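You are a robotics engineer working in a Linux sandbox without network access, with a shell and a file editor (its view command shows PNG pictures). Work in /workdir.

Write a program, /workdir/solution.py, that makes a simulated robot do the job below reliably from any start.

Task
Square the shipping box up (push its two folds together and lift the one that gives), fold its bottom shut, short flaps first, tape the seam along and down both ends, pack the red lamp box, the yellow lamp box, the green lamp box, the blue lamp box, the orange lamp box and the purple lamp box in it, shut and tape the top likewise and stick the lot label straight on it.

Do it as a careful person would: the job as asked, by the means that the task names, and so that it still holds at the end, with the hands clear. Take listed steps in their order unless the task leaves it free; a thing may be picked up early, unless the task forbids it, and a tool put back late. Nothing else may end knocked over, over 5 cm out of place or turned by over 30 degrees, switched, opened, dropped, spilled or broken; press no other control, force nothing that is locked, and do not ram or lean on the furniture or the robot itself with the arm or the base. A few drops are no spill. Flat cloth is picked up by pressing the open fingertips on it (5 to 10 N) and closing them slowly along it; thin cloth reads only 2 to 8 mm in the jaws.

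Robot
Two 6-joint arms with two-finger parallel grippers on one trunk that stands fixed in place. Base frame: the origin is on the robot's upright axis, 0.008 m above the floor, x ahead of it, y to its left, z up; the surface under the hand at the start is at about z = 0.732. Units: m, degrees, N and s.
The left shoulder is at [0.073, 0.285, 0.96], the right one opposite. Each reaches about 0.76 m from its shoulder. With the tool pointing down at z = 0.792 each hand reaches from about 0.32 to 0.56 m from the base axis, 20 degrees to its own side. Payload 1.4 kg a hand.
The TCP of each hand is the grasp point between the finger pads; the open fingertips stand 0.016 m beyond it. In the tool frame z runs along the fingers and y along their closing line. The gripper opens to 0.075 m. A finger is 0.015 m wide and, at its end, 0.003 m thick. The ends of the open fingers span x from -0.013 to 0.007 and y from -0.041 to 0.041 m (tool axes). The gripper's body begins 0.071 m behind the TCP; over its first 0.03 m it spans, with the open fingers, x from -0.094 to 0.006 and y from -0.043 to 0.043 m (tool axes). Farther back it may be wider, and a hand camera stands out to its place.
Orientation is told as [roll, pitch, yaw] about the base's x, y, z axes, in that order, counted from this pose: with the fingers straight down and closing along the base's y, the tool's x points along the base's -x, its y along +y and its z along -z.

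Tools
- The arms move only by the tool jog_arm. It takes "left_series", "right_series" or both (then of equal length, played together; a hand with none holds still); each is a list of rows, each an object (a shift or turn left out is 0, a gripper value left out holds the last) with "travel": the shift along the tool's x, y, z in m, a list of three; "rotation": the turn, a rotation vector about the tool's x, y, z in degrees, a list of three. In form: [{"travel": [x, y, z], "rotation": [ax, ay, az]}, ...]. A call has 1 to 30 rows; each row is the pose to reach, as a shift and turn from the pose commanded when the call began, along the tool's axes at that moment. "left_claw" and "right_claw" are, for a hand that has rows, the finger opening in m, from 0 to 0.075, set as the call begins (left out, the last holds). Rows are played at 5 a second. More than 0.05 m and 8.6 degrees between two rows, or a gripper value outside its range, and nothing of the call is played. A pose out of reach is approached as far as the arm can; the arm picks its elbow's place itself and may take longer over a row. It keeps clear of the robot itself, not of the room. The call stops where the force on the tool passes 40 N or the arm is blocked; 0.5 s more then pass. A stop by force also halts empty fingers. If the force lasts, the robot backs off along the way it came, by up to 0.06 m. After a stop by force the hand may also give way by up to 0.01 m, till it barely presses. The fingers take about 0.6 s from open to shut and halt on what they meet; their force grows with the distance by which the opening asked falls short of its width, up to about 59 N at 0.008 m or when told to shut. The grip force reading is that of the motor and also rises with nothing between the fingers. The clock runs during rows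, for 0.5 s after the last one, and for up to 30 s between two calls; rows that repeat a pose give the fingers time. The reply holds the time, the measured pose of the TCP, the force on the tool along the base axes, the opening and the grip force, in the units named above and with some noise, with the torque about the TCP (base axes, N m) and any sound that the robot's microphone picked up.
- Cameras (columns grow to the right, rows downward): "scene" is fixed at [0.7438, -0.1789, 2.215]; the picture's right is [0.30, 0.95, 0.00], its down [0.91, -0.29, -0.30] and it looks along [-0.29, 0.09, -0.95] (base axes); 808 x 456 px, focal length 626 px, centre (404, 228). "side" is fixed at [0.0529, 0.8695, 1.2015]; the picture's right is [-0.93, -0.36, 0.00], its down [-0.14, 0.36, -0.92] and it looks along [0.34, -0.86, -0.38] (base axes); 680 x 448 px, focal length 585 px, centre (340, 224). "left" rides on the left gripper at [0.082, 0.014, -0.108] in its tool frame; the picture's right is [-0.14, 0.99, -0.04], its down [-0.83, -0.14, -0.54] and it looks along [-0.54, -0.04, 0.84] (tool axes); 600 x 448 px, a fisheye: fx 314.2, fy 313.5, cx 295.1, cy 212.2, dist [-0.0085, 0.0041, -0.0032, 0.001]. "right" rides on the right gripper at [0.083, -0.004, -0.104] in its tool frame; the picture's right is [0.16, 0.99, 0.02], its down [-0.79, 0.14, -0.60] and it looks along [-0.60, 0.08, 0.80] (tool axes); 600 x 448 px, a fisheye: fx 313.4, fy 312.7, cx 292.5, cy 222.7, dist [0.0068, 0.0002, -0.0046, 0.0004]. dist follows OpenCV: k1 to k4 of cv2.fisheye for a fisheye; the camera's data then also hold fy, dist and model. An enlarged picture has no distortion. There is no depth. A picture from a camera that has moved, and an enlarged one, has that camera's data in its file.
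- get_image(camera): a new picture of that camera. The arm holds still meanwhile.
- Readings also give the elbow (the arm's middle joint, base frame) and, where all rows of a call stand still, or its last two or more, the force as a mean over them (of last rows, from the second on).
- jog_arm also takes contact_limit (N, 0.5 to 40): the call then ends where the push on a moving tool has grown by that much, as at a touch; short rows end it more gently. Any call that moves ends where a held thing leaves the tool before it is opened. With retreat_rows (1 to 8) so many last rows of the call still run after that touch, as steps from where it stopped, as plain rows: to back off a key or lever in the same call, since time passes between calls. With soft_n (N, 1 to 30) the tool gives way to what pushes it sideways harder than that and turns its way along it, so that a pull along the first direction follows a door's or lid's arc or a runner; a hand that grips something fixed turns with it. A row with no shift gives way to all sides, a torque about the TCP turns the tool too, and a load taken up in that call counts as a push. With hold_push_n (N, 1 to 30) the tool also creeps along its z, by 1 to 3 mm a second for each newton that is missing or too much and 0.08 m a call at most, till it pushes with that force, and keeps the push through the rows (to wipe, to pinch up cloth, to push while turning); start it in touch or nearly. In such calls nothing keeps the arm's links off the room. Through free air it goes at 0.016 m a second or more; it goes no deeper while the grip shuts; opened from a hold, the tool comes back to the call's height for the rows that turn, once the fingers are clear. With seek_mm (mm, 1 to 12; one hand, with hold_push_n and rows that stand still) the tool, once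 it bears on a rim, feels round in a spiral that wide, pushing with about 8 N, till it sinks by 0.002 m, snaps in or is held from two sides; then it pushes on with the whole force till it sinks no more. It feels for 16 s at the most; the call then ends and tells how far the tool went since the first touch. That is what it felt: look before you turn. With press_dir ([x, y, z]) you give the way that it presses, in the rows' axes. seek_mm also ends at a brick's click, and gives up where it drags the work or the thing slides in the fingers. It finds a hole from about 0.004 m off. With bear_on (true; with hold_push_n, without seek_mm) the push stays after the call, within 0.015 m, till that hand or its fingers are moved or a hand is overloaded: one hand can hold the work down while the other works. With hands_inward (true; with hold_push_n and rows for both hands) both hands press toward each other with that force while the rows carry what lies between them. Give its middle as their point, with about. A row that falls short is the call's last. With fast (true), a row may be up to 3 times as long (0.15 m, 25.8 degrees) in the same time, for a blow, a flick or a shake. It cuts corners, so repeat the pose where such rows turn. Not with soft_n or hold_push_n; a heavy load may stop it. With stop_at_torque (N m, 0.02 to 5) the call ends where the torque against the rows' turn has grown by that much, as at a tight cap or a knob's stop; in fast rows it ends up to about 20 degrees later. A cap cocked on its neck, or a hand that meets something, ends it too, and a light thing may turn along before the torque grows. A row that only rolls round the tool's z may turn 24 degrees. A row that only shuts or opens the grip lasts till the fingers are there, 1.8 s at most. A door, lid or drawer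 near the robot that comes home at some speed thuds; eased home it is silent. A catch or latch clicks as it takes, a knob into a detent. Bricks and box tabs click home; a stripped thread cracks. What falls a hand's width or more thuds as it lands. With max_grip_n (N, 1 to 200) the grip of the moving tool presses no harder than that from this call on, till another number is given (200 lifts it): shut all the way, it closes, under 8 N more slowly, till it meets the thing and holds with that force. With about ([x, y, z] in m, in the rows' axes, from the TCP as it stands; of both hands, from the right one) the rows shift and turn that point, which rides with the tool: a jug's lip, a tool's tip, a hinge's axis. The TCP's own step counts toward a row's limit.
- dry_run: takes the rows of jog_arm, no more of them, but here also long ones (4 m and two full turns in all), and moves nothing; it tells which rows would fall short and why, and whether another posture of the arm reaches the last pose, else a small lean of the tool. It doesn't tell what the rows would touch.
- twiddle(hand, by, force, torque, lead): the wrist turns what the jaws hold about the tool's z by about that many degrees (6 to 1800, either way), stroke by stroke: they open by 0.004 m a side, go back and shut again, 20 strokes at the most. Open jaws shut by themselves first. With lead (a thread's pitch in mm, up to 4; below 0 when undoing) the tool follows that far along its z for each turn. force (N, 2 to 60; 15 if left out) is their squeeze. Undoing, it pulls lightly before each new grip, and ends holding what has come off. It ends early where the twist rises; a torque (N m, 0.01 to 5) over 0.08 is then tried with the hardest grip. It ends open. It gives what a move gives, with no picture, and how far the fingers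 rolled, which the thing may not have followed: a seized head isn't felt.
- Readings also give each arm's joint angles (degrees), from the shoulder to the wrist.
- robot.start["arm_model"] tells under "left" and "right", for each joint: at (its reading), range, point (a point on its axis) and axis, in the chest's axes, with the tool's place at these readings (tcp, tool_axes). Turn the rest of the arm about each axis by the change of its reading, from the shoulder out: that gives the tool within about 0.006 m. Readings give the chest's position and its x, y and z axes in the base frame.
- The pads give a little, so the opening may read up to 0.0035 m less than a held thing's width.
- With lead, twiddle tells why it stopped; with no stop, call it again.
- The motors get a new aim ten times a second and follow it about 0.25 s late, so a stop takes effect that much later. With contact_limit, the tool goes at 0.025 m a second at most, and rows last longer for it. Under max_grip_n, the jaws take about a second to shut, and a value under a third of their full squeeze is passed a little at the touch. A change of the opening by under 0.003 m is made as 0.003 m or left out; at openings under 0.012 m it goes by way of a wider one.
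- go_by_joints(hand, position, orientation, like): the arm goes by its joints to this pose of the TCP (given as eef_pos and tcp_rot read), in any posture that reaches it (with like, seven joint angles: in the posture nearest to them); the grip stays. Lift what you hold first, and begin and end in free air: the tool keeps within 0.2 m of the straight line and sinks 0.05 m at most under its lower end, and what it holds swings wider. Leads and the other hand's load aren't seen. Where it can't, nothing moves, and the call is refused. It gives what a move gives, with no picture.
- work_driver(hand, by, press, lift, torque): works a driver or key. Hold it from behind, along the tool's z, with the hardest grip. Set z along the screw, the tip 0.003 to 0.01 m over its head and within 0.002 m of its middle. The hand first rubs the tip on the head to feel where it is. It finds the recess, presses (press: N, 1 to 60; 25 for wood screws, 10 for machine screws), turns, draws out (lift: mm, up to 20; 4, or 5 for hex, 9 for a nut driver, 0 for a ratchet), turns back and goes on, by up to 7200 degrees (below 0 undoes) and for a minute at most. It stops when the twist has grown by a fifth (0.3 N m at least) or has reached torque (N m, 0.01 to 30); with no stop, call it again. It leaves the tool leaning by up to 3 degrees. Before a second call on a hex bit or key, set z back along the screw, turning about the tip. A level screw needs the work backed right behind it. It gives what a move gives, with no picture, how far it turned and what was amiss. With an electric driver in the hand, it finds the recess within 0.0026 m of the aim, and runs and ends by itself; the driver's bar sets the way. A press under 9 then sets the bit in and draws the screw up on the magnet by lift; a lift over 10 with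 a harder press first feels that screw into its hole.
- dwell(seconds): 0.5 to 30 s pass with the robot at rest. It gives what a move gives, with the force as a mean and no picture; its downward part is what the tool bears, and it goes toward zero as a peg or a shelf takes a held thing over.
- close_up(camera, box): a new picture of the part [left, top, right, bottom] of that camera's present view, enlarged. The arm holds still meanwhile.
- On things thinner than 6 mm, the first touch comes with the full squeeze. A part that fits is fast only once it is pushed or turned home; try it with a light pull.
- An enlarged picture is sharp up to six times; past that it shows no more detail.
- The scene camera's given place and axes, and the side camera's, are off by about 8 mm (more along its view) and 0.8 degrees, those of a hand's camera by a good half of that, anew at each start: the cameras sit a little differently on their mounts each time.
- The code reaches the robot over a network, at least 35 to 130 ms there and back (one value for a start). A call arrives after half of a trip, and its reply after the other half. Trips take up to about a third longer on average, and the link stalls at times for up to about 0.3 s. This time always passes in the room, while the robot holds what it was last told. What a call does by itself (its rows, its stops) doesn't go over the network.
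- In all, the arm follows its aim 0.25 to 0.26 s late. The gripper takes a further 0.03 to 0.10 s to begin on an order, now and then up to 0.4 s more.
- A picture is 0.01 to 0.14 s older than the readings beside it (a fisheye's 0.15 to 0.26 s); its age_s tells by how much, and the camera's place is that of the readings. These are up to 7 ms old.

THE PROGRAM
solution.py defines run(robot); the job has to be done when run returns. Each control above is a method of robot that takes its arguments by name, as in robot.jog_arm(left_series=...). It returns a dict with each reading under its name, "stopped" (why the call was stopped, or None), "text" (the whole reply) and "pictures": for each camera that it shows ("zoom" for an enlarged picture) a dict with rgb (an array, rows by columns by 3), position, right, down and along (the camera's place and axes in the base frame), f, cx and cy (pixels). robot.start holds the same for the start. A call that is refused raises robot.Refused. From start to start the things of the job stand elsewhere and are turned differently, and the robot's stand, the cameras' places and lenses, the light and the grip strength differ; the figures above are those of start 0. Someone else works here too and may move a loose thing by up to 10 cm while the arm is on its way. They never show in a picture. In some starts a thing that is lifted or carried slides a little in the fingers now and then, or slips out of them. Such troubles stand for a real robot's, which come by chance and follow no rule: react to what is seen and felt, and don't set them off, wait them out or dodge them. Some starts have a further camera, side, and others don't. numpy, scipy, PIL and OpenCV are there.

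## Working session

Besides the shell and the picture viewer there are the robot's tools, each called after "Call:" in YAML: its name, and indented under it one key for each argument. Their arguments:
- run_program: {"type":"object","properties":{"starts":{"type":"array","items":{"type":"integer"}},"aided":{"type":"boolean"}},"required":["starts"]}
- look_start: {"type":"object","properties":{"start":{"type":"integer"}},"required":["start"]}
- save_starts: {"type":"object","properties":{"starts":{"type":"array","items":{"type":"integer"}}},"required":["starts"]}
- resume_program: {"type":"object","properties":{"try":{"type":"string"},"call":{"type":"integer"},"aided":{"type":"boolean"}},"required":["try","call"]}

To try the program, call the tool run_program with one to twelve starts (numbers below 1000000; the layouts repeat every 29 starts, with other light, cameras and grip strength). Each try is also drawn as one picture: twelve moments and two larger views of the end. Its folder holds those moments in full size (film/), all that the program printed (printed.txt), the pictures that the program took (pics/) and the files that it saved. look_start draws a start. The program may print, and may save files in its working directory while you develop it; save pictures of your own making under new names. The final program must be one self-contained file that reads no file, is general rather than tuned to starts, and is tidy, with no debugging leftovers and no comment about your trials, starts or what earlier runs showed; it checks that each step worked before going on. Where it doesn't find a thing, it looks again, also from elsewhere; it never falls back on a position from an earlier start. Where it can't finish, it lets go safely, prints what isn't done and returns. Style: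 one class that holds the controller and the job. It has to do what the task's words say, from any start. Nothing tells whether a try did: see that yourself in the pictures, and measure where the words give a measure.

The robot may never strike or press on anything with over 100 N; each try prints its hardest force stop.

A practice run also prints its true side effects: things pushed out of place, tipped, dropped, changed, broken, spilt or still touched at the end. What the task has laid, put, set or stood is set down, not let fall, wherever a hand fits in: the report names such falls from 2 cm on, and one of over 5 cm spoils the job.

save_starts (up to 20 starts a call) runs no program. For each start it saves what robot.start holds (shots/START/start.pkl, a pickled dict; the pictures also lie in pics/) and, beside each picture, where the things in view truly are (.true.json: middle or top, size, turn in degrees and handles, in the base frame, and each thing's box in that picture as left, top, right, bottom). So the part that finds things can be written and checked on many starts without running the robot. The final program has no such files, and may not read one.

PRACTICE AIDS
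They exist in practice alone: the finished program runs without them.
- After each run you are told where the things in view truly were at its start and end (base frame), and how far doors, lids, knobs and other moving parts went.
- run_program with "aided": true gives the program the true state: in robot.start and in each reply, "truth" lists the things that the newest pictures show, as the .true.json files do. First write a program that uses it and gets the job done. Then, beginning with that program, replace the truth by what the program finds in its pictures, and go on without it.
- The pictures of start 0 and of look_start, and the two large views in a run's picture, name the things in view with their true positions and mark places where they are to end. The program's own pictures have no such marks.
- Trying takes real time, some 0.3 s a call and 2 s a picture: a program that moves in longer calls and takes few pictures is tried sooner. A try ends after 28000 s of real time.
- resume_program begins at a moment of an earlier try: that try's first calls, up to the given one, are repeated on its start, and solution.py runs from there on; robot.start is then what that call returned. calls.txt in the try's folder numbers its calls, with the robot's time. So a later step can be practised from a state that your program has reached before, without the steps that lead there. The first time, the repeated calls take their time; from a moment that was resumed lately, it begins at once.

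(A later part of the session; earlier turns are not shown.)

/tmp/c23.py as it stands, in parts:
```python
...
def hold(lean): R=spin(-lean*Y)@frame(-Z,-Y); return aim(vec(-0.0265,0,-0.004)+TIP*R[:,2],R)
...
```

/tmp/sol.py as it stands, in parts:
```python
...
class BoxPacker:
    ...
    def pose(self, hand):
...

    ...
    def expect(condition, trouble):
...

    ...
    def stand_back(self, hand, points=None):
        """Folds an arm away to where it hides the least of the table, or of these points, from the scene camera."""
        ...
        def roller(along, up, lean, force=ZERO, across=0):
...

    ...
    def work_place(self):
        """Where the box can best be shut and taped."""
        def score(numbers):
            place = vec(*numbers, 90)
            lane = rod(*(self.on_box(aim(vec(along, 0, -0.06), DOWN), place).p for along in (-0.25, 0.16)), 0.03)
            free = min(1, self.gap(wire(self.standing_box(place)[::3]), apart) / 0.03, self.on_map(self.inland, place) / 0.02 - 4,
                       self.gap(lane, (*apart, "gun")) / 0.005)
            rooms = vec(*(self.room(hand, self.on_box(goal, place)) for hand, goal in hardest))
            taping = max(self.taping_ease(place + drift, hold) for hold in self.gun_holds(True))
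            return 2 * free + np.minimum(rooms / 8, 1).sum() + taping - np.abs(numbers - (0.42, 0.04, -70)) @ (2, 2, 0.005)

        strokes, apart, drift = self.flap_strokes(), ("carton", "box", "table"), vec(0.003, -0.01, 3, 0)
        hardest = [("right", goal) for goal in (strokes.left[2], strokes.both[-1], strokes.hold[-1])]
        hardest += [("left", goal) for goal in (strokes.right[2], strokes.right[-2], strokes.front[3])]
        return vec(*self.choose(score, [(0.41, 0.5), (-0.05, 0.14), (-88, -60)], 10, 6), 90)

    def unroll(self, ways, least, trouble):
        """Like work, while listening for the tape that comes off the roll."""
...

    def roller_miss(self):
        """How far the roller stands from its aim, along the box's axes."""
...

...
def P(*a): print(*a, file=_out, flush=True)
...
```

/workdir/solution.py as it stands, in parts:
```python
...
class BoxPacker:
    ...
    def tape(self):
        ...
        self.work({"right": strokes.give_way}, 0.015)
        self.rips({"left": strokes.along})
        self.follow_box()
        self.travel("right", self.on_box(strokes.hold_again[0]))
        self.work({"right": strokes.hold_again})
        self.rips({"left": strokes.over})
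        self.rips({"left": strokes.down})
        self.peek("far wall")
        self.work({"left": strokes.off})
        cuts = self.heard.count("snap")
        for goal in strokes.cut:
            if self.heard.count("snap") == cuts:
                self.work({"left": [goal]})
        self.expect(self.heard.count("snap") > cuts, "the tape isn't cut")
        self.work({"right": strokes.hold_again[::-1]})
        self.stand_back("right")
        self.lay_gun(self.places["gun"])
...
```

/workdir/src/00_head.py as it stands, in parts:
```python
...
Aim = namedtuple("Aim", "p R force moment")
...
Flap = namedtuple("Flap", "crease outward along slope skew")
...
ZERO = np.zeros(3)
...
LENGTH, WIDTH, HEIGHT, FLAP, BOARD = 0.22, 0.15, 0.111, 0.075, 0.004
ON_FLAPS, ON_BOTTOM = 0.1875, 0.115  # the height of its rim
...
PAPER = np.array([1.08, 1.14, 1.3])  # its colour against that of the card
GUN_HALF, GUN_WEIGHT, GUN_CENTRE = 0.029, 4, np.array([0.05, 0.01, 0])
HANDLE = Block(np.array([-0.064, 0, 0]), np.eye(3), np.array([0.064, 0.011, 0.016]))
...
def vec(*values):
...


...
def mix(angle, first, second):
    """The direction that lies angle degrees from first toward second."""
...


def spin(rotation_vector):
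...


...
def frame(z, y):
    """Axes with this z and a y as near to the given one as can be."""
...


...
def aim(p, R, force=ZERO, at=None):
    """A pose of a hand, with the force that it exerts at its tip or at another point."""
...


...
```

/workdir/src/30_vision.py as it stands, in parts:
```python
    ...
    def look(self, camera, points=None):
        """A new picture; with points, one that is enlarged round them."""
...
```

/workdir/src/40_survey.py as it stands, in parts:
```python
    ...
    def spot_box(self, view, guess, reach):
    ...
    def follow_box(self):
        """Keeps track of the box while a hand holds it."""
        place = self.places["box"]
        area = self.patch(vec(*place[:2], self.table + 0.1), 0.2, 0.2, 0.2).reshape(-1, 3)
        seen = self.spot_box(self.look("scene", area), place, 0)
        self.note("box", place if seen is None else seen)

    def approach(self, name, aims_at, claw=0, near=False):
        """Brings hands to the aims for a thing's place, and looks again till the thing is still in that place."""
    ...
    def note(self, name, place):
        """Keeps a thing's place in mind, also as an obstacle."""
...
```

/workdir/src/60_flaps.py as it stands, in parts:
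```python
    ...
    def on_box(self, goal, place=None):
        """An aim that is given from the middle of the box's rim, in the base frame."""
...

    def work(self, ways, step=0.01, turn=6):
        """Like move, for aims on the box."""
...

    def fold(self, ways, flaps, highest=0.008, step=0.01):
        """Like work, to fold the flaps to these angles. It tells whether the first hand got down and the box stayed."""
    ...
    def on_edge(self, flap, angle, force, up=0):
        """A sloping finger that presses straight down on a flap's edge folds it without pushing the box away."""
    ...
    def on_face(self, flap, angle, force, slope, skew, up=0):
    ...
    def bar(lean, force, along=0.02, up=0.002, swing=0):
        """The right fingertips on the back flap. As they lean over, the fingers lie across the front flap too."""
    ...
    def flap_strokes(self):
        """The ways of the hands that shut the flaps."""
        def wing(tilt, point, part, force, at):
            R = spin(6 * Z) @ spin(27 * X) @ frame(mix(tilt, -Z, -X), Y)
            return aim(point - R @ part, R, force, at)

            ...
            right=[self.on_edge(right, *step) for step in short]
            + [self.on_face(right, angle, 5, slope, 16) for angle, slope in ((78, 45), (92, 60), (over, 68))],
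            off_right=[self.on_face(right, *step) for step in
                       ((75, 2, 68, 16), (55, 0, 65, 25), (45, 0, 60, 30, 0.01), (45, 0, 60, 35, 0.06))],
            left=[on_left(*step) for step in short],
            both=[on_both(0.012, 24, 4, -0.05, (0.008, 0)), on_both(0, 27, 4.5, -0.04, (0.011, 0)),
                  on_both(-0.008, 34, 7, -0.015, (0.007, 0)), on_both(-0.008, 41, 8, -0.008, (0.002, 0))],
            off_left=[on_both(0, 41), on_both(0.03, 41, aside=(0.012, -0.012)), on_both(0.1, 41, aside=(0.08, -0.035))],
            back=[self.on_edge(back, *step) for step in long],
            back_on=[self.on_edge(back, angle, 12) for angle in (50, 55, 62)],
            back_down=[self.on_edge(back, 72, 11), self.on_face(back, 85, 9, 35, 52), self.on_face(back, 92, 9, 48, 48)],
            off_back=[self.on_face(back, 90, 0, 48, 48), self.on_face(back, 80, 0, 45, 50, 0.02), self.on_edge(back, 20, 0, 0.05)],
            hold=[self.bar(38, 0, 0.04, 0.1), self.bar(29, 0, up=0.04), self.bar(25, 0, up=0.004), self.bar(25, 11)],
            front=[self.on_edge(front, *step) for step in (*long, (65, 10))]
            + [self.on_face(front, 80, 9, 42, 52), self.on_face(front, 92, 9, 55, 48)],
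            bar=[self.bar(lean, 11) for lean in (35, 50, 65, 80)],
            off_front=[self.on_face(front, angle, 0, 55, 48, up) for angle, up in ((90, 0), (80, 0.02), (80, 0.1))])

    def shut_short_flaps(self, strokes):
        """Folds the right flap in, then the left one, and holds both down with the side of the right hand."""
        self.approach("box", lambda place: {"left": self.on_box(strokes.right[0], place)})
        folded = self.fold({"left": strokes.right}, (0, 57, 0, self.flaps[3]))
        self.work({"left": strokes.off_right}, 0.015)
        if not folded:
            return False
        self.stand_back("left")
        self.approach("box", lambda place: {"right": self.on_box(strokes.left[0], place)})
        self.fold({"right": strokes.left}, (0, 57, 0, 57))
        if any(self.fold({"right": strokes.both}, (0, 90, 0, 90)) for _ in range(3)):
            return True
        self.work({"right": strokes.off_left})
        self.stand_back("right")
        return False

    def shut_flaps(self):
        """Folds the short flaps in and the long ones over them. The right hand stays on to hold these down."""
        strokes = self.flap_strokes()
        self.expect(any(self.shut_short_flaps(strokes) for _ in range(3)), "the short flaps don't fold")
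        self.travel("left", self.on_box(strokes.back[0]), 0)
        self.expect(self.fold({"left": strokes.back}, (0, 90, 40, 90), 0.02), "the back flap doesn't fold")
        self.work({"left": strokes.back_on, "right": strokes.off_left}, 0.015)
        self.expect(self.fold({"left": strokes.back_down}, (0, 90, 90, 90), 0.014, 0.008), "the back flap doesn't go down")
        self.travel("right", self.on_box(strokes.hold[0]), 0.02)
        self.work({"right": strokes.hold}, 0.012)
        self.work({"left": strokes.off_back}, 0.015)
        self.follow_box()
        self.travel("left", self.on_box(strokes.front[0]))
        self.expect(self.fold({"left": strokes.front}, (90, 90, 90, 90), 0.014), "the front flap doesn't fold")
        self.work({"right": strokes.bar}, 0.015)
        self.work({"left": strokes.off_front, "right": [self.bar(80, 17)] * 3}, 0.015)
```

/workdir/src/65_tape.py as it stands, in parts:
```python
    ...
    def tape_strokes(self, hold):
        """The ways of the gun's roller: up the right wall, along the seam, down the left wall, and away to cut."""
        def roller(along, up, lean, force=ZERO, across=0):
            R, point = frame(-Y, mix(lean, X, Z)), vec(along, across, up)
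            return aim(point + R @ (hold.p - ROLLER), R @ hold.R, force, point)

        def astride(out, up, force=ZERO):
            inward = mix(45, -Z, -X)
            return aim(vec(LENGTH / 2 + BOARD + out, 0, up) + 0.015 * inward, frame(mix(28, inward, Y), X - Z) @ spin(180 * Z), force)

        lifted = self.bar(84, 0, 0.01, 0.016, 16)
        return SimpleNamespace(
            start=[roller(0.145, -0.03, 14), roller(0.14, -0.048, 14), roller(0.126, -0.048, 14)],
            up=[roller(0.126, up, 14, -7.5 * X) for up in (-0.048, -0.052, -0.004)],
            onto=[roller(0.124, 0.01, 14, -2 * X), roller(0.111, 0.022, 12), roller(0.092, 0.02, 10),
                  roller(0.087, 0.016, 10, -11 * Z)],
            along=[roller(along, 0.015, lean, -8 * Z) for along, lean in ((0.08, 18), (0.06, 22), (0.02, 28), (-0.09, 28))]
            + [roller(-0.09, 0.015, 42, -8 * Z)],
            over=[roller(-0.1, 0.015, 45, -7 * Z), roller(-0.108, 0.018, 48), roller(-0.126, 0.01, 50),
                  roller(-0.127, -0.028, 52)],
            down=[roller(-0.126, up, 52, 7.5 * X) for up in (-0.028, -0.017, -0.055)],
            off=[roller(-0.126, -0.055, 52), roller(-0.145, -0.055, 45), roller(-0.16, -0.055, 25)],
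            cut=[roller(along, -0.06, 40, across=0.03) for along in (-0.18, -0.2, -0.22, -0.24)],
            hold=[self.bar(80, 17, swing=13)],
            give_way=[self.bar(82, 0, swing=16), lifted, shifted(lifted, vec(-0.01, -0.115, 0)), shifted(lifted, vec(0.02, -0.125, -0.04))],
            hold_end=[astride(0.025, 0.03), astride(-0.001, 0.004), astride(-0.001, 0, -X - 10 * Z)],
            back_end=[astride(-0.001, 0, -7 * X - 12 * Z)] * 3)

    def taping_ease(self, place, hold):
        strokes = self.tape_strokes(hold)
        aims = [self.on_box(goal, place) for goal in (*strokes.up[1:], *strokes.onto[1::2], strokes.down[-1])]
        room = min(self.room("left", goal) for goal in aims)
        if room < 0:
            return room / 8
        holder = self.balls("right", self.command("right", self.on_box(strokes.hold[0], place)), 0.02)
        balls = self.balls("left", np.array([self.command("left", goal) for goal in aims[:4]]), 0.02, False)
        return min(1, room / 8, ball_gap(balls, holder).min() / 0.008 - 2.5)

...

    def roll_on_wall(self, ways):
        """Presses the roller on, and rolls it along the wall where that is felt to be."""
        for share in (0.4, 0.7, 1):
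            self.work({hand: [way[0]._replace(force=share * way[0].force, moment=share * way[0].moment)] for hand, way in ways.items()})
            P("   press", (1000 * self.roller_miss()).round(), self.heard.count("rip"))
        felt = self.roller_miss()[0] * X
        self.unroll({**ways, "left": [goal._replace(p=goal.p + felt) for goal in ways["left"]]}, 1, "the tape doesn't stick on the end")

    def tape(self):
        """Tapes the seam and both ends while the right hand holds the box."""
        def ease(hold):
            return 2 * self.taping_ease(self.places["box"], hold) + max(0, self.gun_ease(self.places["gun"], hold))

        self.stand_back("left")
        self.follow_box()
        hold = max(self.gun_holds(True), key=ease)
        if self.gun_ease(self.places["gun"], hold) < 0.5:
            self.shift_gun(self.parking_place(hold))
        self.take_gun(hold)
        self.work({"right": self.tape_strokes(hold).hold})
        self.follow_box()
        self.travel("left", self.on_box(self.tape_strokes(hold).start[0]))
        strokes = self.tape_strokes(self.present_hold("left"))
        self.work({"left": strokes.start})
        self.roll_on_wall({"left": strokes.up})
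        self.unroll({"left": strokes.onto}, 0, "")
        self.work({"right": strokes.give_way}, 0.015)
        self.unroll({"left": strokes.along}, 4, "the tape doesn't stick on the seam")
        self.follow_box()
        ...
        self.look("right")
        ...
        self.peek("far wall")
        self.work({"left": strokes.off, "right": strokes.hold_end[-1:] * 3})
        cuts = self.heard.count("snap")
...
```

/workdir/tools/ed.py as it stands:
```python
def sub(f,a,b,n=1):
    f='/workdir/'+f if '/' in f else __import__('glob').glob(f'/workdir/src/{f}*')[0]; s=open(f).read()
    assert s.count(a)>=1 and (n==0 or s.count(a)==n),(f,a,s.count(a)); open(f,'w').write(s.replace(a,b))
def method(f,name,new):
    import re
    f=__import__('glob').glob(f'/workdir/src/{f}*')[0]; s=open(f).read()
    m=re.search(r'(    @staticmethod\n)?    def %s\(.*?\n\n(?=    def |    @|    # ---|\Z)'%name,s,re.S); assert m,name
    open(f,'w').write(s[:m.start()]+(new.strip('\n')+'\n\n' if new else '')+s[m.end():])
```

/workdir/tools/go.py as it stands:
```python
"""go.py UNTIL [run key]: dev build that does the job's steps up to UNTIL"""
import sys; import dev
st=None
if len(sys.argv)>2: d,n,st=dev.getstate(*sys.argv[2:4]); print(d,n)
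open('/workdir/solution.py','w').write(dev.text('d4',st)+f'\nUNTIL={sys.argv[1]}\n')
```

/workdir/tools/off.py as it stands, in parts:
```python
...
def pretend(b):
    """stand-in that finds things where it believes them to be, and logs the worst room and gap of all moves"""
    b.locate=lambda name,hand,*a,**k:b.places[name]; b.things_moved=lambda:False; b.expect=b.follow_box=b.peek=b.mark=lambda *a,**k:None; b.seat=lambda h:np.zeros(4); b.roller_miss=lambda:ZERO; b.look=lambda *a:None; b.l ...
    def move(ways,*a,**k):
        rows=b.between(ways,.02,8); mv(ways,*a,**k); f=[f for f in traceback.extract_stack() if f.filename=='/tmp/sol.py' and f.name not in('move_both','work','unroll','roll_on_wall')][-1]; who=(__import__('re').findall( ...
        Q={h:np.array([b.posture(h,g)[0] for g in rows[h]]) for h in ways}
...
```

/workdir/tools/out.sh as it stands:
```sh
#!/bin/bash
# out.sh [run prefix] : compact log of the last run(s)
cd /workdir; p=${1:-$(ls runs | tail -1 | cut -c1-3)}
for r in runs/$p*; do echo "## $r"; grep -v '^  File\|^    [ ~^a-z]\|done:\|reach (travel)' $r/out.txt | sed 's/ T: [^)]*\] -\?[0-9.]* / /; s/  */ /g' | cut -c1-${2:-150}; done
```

View /workdir/view/a.png

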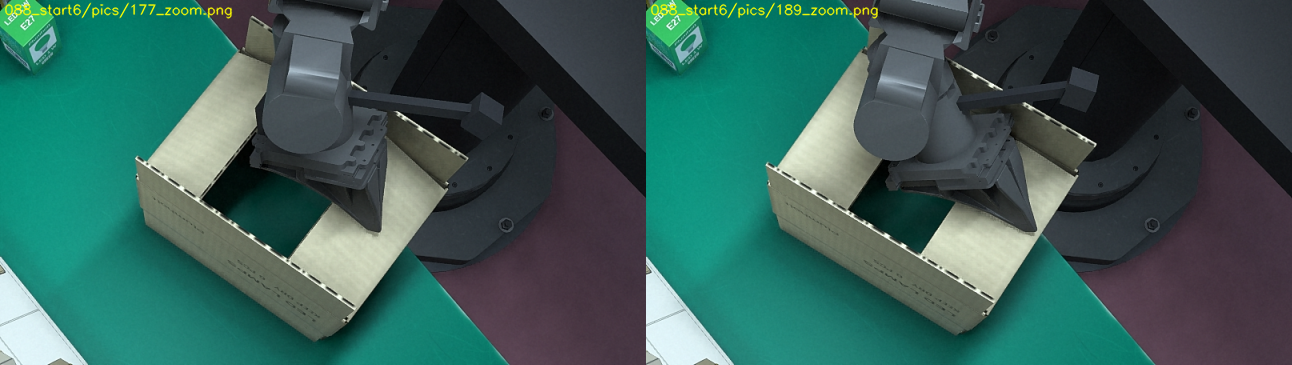

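```bash
cd /workdir && cat > /tmp/ed1.py <<'E'
from ed import *
s=open('/workdir/src/60_flaps.py').read(); i=s.index('        def wing(tilt'); j=s.index('            back=[self.on_edge(back, *step)')
s=s[:i]+'''        def short(flap):
            steps = (0, 0, 0.04), (0, 0, 0.005), (4, 8), (14, 11.5), (29, 9), (44, 7), (60, 5.5)
            return ([self.on_edge(flap, *step) for step in steps]
                    + [self.on_face(flap, angle, 5, slope, 16) for angle, slope in ((78, 45), (92, 60), (over, 68))])

        def off_short(flap):
            return [self.on_face(flap, *step) for step in ((75, 2, 68, 16), (55, 0, 65, 25), (45, 0, 60, 30, 0.01), (45, 0, 50, 35, 0.06))]

        def wing(angle, tilt, force=0, at=0, off=ZERO):
            R = spin(6 * Z) @ spin(27 * X) @ frame(mix(tilt, -Z, -X), Y)
            point = left.crease + 0.062 * mix(angle, Z, X) + vec(0, (28 - tilt) / 2500, 0.003) + off
            return aim(point + 0.008 * R[:, 0], R, -force * Z, vec(at, *point[1:]))

        right, left = Flap(vec(0.112, 0, -BOARD), X, Y, 25, 32), Flap(vec(-0.112, 0, -BOARD), -X, Y, 25, 32)
        back, front = Flap(vec(-0.068, 0.077, 0), Y, X, 20, 55), Flap(vec(-0.068, -0.077, 0), -Y, X, 25, 55)
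        long = (0, 0, 0.04), (0, 0, 0.005), (5, 10), (15, 15), (30, 13), (47, 11)
        over = 108 if self.rim == ON_FLAPS else 100
        return SimpleNamespace(
            short={"left": short(right), "right": short(left)}, off_short={"left": off_short(right), "right": off_short(left)},
            both=[wing(55, 30, off=0.05 * Z), wing(55, 25, off=0.005 * Z), wing(60, 25, 4.5, -0.05), wing(80, 25, 4.5, -0.05),
                  wing(92, 28, 6, -0.03), wing(95, 34, 8, -0.008), wing(95, 41, 8.5, -0.005)],
            off_both=[wing(88, 41, off=vec(*off)) for off in (ZERO, (0.012, -0.012, 0.03), (0.08, -0.035, 0.1))],
'''+s[j:]
open('/workdir/src/60_flaps.py','w').write(s)
method('60','shut_short_flaps','''
    def crease_short_flap(self, hand, strokes):
        """Folds the short flap that lies across from a hand in so far that it springs only part way back."""
        self.approach("box", lambda place: {hand: self.on_box(strokes.short[hand][0], place)})
        folded = self.fold({hand: strokes.short[hand]}, (0, 56, 0, 56 * (hand == "right")))
        self.work({hand: strokes.off_short[hand]}, 0.015)
        return folded

    def hold_short_flaps(self, strokes):
        """Lays the side of the right hand across both short flaps."""
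        self.approach("box", lambda place: {"right": self.on_box(strokes.both[0], place)})
        if self.fold({"right": strokes.both}, (0, 90, 0, 90)):
            return True
        self.work({"right": strokes.both[2::-1]})
        self.flaps = 0, 56, 0, 56
        return False
''')
sub('60','''        self.expect(any(self.shut_short_flaps(strokes) for _ in range(3)), "the short flaps don't fold")
''','''        self.expect(any(self.crease_short_flap("left", strokes) for _ in range(3)), "the right flap doesn't fold")
        self.stand_back("left")
        self.expect(any(self.crease_short_flap("right", strokes) for _ in range(3)), "the left flap doesn't fold")
        self.expect(any(self.hold_short_flaps(strokes) for _ in range(3)), "the short flaps don't stay down")
''')
sub('60','strokes.off_left','strokes.off_both')
sub('65','(strokes.left[2], strokes.both[-1], strokes.hold[-1])','(strokes.short["right"][-1], *strokes.both[2::4], strokes.hold[-1])')
sub('65','(strokes.right[2], strokes.right[-2], strokes.front[3])','(*strokes.short["left"][2::6], strokes.front[3])')
sub('40','''        seen = self.spot_box(self.look("scene", area), place, 0)
''','''        seen = self.spot_box(self.look("scene", area), place, 0.07)
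''')
sub('tools/off.py',"'work','unroll'","'work','fold','unroll'")
sub('tools/off.py',"b.log=[]; mv=b.move","b.log=[]; mv=b.move; fo=b.fold; b.short=b.peek; b.fold=lambda *a:fo(*a) or True")
E
./py /tmp/ed1.py; ./py tools/drycheck2.py 2 & ./py tools/drycheck2.py 15; wait;  ./py tools/go.py 7 087_start6 s4
```

```text
2 0.423 0.036 -75.837 in0.12 1.0  .off_short/r/room:-14 cpu 22
15 0.445 0.011 -80.365 in0.08 0.6  stand_up/l/room:-19 .off_short/l/room:-7 .off_short/r/room:-14 cpu 22
/workdir/runs/087_start6 128
```

Call:
resume_program:
  try: "087_start6"
  call: 128
  aided: true

```text
start 6: the program ran to its end; ended at 423 s after 76 calls; force stops 0; side effects: sc gun is still touched; picture: runs/089_start6/film.png
truly, at the start (base frame, m): red lamp box middle [0.498, -0.524, 0.777], turned 70.0 degrees; shipping box inside top [0.45, -0.009, 0.813], turned -81.0 degrees; yellow lamp box middle [0.495, -0.355, 0.777], turned -109.0 degrees; green lamp box middle [0.524, -0.287, 0.777], turned -173.0 degrees; blue lamp box middle [0.408, -0.385, 0.777], turned 87.0 degrees; orange lamp box middle [0.627, -0.336, 0.777], turned 89.0 degrees; purple lamp box middle [0.648, -0.413, 0.777], turned -55.0 degrees; lot label middle [0.488, 0.412, 0.809], turned -63.0 degrees; shipping box left bottom flap middle [0.404, 0.019, 0.743], turned to 0.0 degrees (shut 90.0, open 0.0); shipping box front bottom flap middle [0.406, -0.016, 0.736], turned to 0.0 degrees (shut 90.0, open 0.0); shipping box right bottom flap middle [0.44, -0.198, 0.739], turned to -0.0 degrees (shut 90.0, open 0.0); shipping box back bottom flap middle [0.43, -0.164, 0.745], turned to 0.0 degrees (shut 90.0, open 0.0); shipping box left wall middle [0.493, 0.034, 0.743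], turned to 2.0 degrees (shut 90.0, open 0.0); shipping box back wall middle [0.523, -0.149, 0.745], turned to 178.0 degrees (shut 90.0, open 0.0); shipping box left top flap middle [0.581, 0.049, 0.743], turned to 0.0 degrees (shut 90.0, open 0.0); shipping box front top flap middle [0.591, 0.015, 0.736], turned to 0.0 degrees (shut 90.0, open 0.0)
truly, at the end (base frame, m): shipping box middle [0.329, 0.266, 0.861], turned -98.0 degrees; red lamp box middle [0.498, -0.524, 0.777], turned 70.0 degrees; shipping box inside top [0.403, 0.255, 0.913], turned -98.0 degrees; yellow lamp box middle [0.495, -0.355, 0.777], turned -109.0 degrees; green lamp box middle [0.524, -0.287, 0.777], turned -173.0 degrees; blue lamp box middle [0.408, -0.385, 0.777], turned 87.0 degrees; orange lamp box middle [0.627, -0.336, 0.777], turned 89.0 degrees; purple lamp box middle [0.648, -0.413, 0.777], turned -55.0 degrees; lot label middle [0.488, 0.412, 0.809], turned -63.0 degrees; blue tape gun middle [0.388, 0.143, 1.016], turned -94.0 degrees; shipping box right bottom flap middle [0.393, 0.183, 0.916], turned to 89.7 degrees (shut 90.0, open 0.0); shipping box front bottom flap middle [0.365, 0.261, 0.918], turned to 89.7 degrees (shut 90.0, open 0.0); shipping box back bottom flap middle [0.442, 0.25, 0.921], turned to 89.7 degrees (shut 90.0, open 0.0); shipping box right wall middle [0.389, 0.145, 0.864], turned to 90.0 degrees (shut 90.0, open 0.0); shipping box left bottom flap middle [0.414, 0.328, 0.916], turned to 89.7 degrees (shut 90.0, open 0.0); shipping box back wall middle [0.481, 0.245, 0.866], turned to 90.0 degrees (shut 90.0, open 0.0)
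truly, parts that move: shipping box left bottom flap turns from 90 (shut) to 0 (open) degrees: 0 at the start, 0 to 113.6 on the way, 89.7 at the end; shipping box front bottom flap turns from 90 (shut) to 0 (open) degrees: 0 at the start, -9.6 to 90.3 on the way, 89.7 at the end; shipping box right bottom flap turns from 90 (shut) to 0 (open) degrees: -0 at the start, -0 to 122.1 on the way, 89.7 at the end; shipping box back bottom flap turns from 90 (shut) to 0 (open) degrees: 0 at the start, -5.2 to 90.3 on the way, 89.7 at the end; shipping box left wall turns from 90 (shut) to 0 (open) degrees: 2 at the start, 2 to 91.6 on the way, 90.1 at the end; shipping box back wall turns from 90 (shut) to 0 (open) degrees: 178 at the start, 88.4 to 178 on the way, 90 at the end; shipping box left top flap turns from 90 (shut) to 0 (open) degrees: 0 at the start, 0 to 1.2 on the way, 1.2 at the end; shipping box front top flap turns from 90 (shut) to 0 (open) degrees: 0 at the start, -0.8 to 1.3 on the way, -0.8 at the end
```

```bash
cd /workdir && bash tools/out.sh | head -90
```

```text
## runs/089_start6
 box [ 0.4529 0.0446 -75.4898 86.8767] 0.96
 box [ 0.4529 0.0472 -76.1144 88.2251] 1.01
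 miss left [ 7. -0. 4.]
 [132] (0, 56, 0, 0) 90 in [0.452, 0.051, 0.915] th [87.9, 92.1] bb=0 fb=0 ft=1 rb=108 rt=0
 box [ 0.4517 0.051 -76.6611 87.6827] 0.97
[137] reach -20.5 right [46. 68. 14. 79. 92. 33.]
 box [ 0.4519 0.0483 -75.8405 87.1224] 0.93
 miss right [-7. -3. -0.]
 [138] (0, 56, 0, 56) 90 in [0.452, 0.052, 0.915] th [87.4, 92.6] bb=0 fb=0 lb=113 lt=1 rb=55
[139] reach -25.4 right [45. 65. 14. 83. 92. 32.]
 box [ 0.4518 0.0476 -75.7786 87.0377] 0.98
 box [ 0.4506 0.0452 -75.3495 87.0485] 0.89
 miss right [ 3. -6. -14.]
 [143] (0, 90, 0, 90) 90 in [0.451, 0.049, 0.915] th [87.3, 92.7] bb=0 fb=-1 lb=107 lt=1 rb=122
 box [ 0.4503 0.0444 -76.2741 87.4633] 0.92
 box [ 0.4501 0.0429 -76.139 87.125 ] 0.92
 miss right [ 2. -6. -12.]
 [148] (0, 90, 0, 90) 90 in [0.45, 0.047, 0.915] th [87.3, 92.7] bb=0 fb=-1 lb=105 lt=1 rb=119
 box [ 0.4514 0.0384 -76.0713 91.3076] 0.72
 miss left [-1. -8. -9.]
 [151] (0, 90, 40, 90) 90 in [0.45, 0.047, 0.915] th [87.3, 92.7] bb=53 fb=-9 lb=106 lt=1 rb=121
 box [ 0.4477 0.0182 -69.4224 84.8922] 0.55
 miss left [ 2. 10. 10.]
 [154] (0, 90, 90, 90) 89 in [0.445, 0.023, 0.922] th [88.2, 91.8] bb=70 fb=-1 lb=87 lt=1 rb=89
 box [ 0.4528 0.0104 -73.1502 89.9522] 0.72
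 box [ 0.4515 0.0102 -72.6653 89.7705] 1.02
 miss left [ -4. -15. 2.]
 [161] (90, 90, 90, 90) 90 in [0.451, 0.01, 0.915] th [90.1, 89.9] bb=90 fb=90 lb=90 rb=90
== [163] t=332.4 s5
 box [ 0.4527 0.0101 -72.8947 90.0294] 0.99
 seat gun [ 0.0068 -0.0002 -0.0032 0.7761] 0.9
 seat gun [ 0.0068 -0. -0.0032 0.7989] 0.86
 seat gun [-0.0009 0.0023 0.003 2.2313] 0.8
 box [ 0.4544 0.0106 -72.8832 89.8355] 1.04
 seat gun [-0.0013 0.0019 0.0006 0.0548] 0.78
 press [-6. -0. -6.] 0
 press [-8. -0. 0.] 1
 press [-12. -1. -5.] 1
 rips 1 [-12. -3. -5.]
[201] reach -13.6 left [ 56. 54. 14. 57. 155. 47.]
 rips 1 [ 22. -34. -56.]
[202] !! heard: snap
 rips 0 [-29. -50. -66.]
ABORT Traceback (most recent call last):
RuntimeError: the tape doesn't stick on the seam

== [204] t=422.7 end
```

```bash
cd /workdir
cat > /tmp/ed1.py <<'E'
from ed import *
sub('00','0.029, 4, np','0.029, 4.7, np')
sub('60','wing(92, 28, 6, -0.03), wing(95, 34, 8, -0.008), wing(95, 41, 8.5, -0.005)]','wing(90, 28, 4.5, -0.035), wing(92, 34, 5.5, -0.015), wing(92, 39, 6.3, -0.008)]')
sub('60','wing(60, 25, 4.5, -0.05), wing(80, 25, 4.5, -0.05)','wing(60, 25, 2, -0.05), wing(80, 25, 3.5, -0.05)')
sub('65','''onto=[roller(0.124, 0.01, 14, -2 * X), roller(0.111, 0.022, 12), roller(0.092, 0.02, 10),
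                  roller(0.087, 0.016, 10, -11 * Z)],''','''onto=[roller(0.127, 0.004, 14), roller(0.118, 0.027, 12), roller(0.092, 0.025, 10), roller(0.09, 0.013, 10)],
            press=[roller(0.09, 0.013, 10, -10 * Z)],''')
sub('65','roller(along, 0.015, lean, -8 * Z)','roller(along, 0.013, lean, -8 * Z)')
sub('65','roller(-0.09, 0.015, 42, -8 * Z)','roller(-0.09, 0.013, 42, -8 * Z)')
sub('65','roller(-0.1, 0.015, 45, -7 * Z), roller(-0.108, 0.018, 48), roller(-0.126, 0.01, 50)','roller(-0.1, 0.013, 45, -7 * Z), roller(-0.106, 0.016, 48), roller(-0.131, 0.014, 50)')
sub('65','roller(-0.127, -0.028, 52)]','roller(-0.131, -0.028, 52)]')
sub('65','for up in (-0.048, -0.052, -0.004)]','for up in (-0.048, -0.052, -0.008)]')
sub('65','hold=[self.bar(80, 17, swing=13)],','hold=[held], back_top=[held._replace(force=held.force + 5 * X)] * 3,')
sub('65','lifted = self.bar(84, 0, 0.01, 0.016, 16)','held, lifted = self.bar(80, 19, swing=13), self.bar(84, 0, 0.01, 0.016, 16)')
method('65','roll_on_wall','''
    def roll_on_wall(self, ways):
        """Presses the roller on while the right hand backs the box, and rolls it along the wall where that is felt to be."""
        def eased(index, share):
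            goals = {hand: way[index] for hand, way in ways.items()}
            return {"left": [Aim(*goals["left"][:2], share * goals["left"].force, share * goals["left"].moment)],
                    "right": [goals["right"]._replace(force=goals["right"].force * (share, 1, 1))]}

        for share in (0.3, 0.65, 1):
            self.work(eased(0, share))
            P("   press", (1000 * self.roller_miss()).round(), (1000 * (self.pose("right").p - self.arms["right"].goal.p) @ spin(self.places["box"][2] * Z)).round(), self.heard.count("rip"))
        felt = self.roller_miss()[0] * mix(self.places["box"][2], X, Y)
        self.note("box", self.places["box"] + (*felt, 0))
        self.unroll(ways, 1, "the tape doesn't stick on the end")
        for share in (0.5, 0):
            self.work(eased(-1, share))
''')
sub('65','''        self.unroll({"left": strokes.onto}, 0, "")
''','''        self.work({"left": strokes.onto})
        self.unroll({"left": strokes.press}, 0, "")
        self.expect(self.roller_miss()[2] > -0.012, "the roller doesn't get onto the box")
''')
sub('65','{"left": strokes.off, "right": strokes.hold_end[-1:] * 3}','{"left": strokes.off}')
sub('65','*strokes.onto[1::2], strokes','strokes.onto[1], *strokes.press, strokes')
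E
./py /tmp/ed1.py; ./py tools/go.py 7 087_start6 s4
```

```text
/workdir/runs/087_start6 128
```

Call:
resume_program:
  try: "087_start6"
  call: 128
  aided: true

```text
start 6: the program ran to its end; ended at 402 s after 67 calls; force stops 0; side effects: small carton back bottom is still touched; small carton front bottom is still touched; picture: runs/090_start6/film.png
truly, at the start (base frame, m): red lamp box middle [0.498, -0.524, 0.777], turned 70.0 degrees; shipping box inside top [0.45, -0.009, 0.813], turned -81.0 degrees; yellow lamp box middle [0.495, -0.355, 0.777], turned -109.0 degrees; green lamp box middle [0.524, -0.287, 0.777], turned -173.0 degrees; blue lamp box middle [0.408, -0.385, 0.777], turned 87.0 degrees; orange lamp box middle [0.627, -0.336, 0.777], turned 89.0 degrees; purple lamp box middle [0.648, -0.413, 0.777], turned -55.0 degrees; lot label middle [0.488, 0.412, 0.809], turned -63.0 degrees; shipping box left bottom flap middle [0.404, 0.019, 0.743], turned to 0.0 degrees (shut 90.0, open 0.0); shipping box front bottom flap middle [0.406, -0.016, 0.736], turned to 0.0 degrees (shut 90.0, open 0.0); shipping box right bottom flap middle [0.44, -0.198, 0.739], turned to -0.0 degrees (shut 90.0, open 0.0); shipping box back bottom flap middle [0.43, -0.164, 0.745], turned to 0.0 degrees (shut 90.0, open 0.0); shipping box left wall middle [0.493, 0.034, 0.743], turned to 2.0 degrees (shut 90.0, open 0.0); shipping box back wall middle [0.523, -0.149, 0.745], turned to 178.0 degrees (shut 90.0, open 0.0); shipping box left top flap middle [0.581, 0.049, 0.743], turned to 0.0 degrees (shut 90.0, open 0.0); shipping box front top flap middle [0.591, 0.015, 0.736], turned to 0.0 degrees (shut 90.0, open 0.0)
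truly, at the end (base frame, m): shipping box middle [0.379, 0.019, 0.866], turned -73.0 degrees; red lamp box middle [0.498, -0.524, 0.777], turned 70.0 degrees; shipping box inside top [0.452, 0.042, 0.915], turned -73.0 degrees; yellow lamp box middle [0.495, -0.355, 0.777], turned -109.0 degrees; green lamp box middle [0.524, -0.287, 0.777], turned -173.0 degrees; blue lamp box middle [0.408, -0.385, 0.777], turned 87.0 degrees; orange lamp box middle [0.627, -0.336, 0.777], turned 89.0 degrees; purple lamp box middle [0.648, -0.413, 0.777], turned -55.0 degrees; lot label middle [0.488, 0.412, 0.809], turned -63.0 degrees; shipping box back bottom flap middle [0.492, 0.048, 0.932], turned to 74.3 degrees (shut 90.0, open 0.0); shipping box front bottom flap middle [0.414, 0.03, 0.932], turned to 74.1 degrees (shut 90.0, open 0.0); shipping box right bottom flap middle [0.476, -0.031, 0.918], turned to 89.3 degrees (shut 90.0, open 0.0); shipping box left bottom flap middle [0.43, 0.109, 0.918], turned to 89.3 degrees (shut 90.0, open 0.0); shipping box back wall middle [0.527, 0.059, 0.866], turned to 92.3 degrees (shut 90.0, open 0.0); shipping box right wall middle [0.487, -0.068, 0.866], turned to 87.7 degrees (shut 90.0, open 0.0); shipping box left wall middle [0.42, 0.146, 0.866], turned to 87.7 degrees (shut 90.0, open 0.0)
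truly, parts that move: shipping box left bottom flap turns from 90 (shut) to 0 (open) degrees: 0 at the start, 0 to 115.2 on the way, 89.3 at the end; shipping box front bottom flap turns from 90 (shut) to 0 (open) degrees: 0 at the start, -4.5 to 90.3 on the way, 74.1 at the end; shipping box right bottom flap turns from 90 (shut) to 0 (open) degrees: -0 at the start, -0 to 108.7 on the way, 89.3 at the end; shipping box back bottom flap turns from 90 (shut) to 0 (open) degrees: 0 at the start, -0.4 to 90.3 on the way, 74.3 at the end; shipping box left wall turns from 90 (shut) to 0 (open) degrees: 2 at the start, 2 to 87.7 on the way, 87.7 at the end; shipping box back wall turns from 90 (shut) to 0 (open) degrees: 178 at the start, 92.3 to 178 on the way, 92.3 at the end; shipping box left top flap turns from 90 (shut) to 0 (open) degrees: 0 at the start, 0 to 1.2 on the way, 1.2 at the end; shipping box front top flap turns from 90 (shut) to 0 (open) degrees: 0 at the start, 0 to 1.2 on the way, 1.2 at the end
```

```bash
cd /workdir && bash tools/out.sh | tail -n +12 | head -90
```

```text
 box [ 0.4525 0.0457 -75.7402 86.982 ] 0.98
 box [ 0.4522 0.0439 -75.4877 87.053 ] 0.95
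 miss right [-1. -2. -0.]
 [143] (0, 90, 0, 90) 90 in [0.452, 0.048, 0.915] th [87.4, 92.6] bb=0 fb=-1 lb=92 lt=1 rb=100
 box [ 0.4525 0.0412 -75.7289 89.0096] 0.84
 miss left [-2. -1. 2.]
 [146] (0, 90, 40, 90) 90 in [0.453, 0.048, 0.915] th [87.4, 92.6] bb=43 fb=-4 lb=92 lt=1 rb=100
 box [ 0.4446 0.034 -71.5957 86.2688] 0.85
 miss left [-2. 14. 10.]
 [149] (0, 90, 90, 90) 90 in [0.445, 0.038, 0.915] th [87.4, 92.6] bb=66 fb=-1 lb=87 lt=1 rb=89
 box [ 0.4467 0.0348 -72.6675 87.4489] 0.81
 box [ 0.4461 0.0346 -72.2366 87.1707] 1.02
 miss left [ -4. -16. 2.]
 [156] (90, 90, 90, 90) 90 in [0.444, 0.038, 0.915] th [87.4, 92.6] bb=90 fb=90 lb=90 rb=90
== [158] t=322.8 s5
 box [ 0.4479 0.0352 -72.7289 87.4343] 0.99
 seat gun [ 0.0073 0.0004 -0.0057 0.5792] 0.86
 seat gun [ 0.0069 0.0004 -0.006 0.3026] 0.89
 seat gun [0.0016 0.0012 0.0029 3.6131] 0.73
 box [ 0.4515 0.0363 -72.5206 87.2489] 0.8
[188] !! stopped in row 10 (left hand): the held thing left the tool; the commanded pose is now the measured one
 seat gun [0.0016 0.0012 0.0029 3.6131] 0.0
ABORT Traceback (most recent call last):
 "right": [goals["right"]._replace(force=goals["right"].force * (share, 1, 1))]}
KeyError: 'right'

== [195] t=402.0 end
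```

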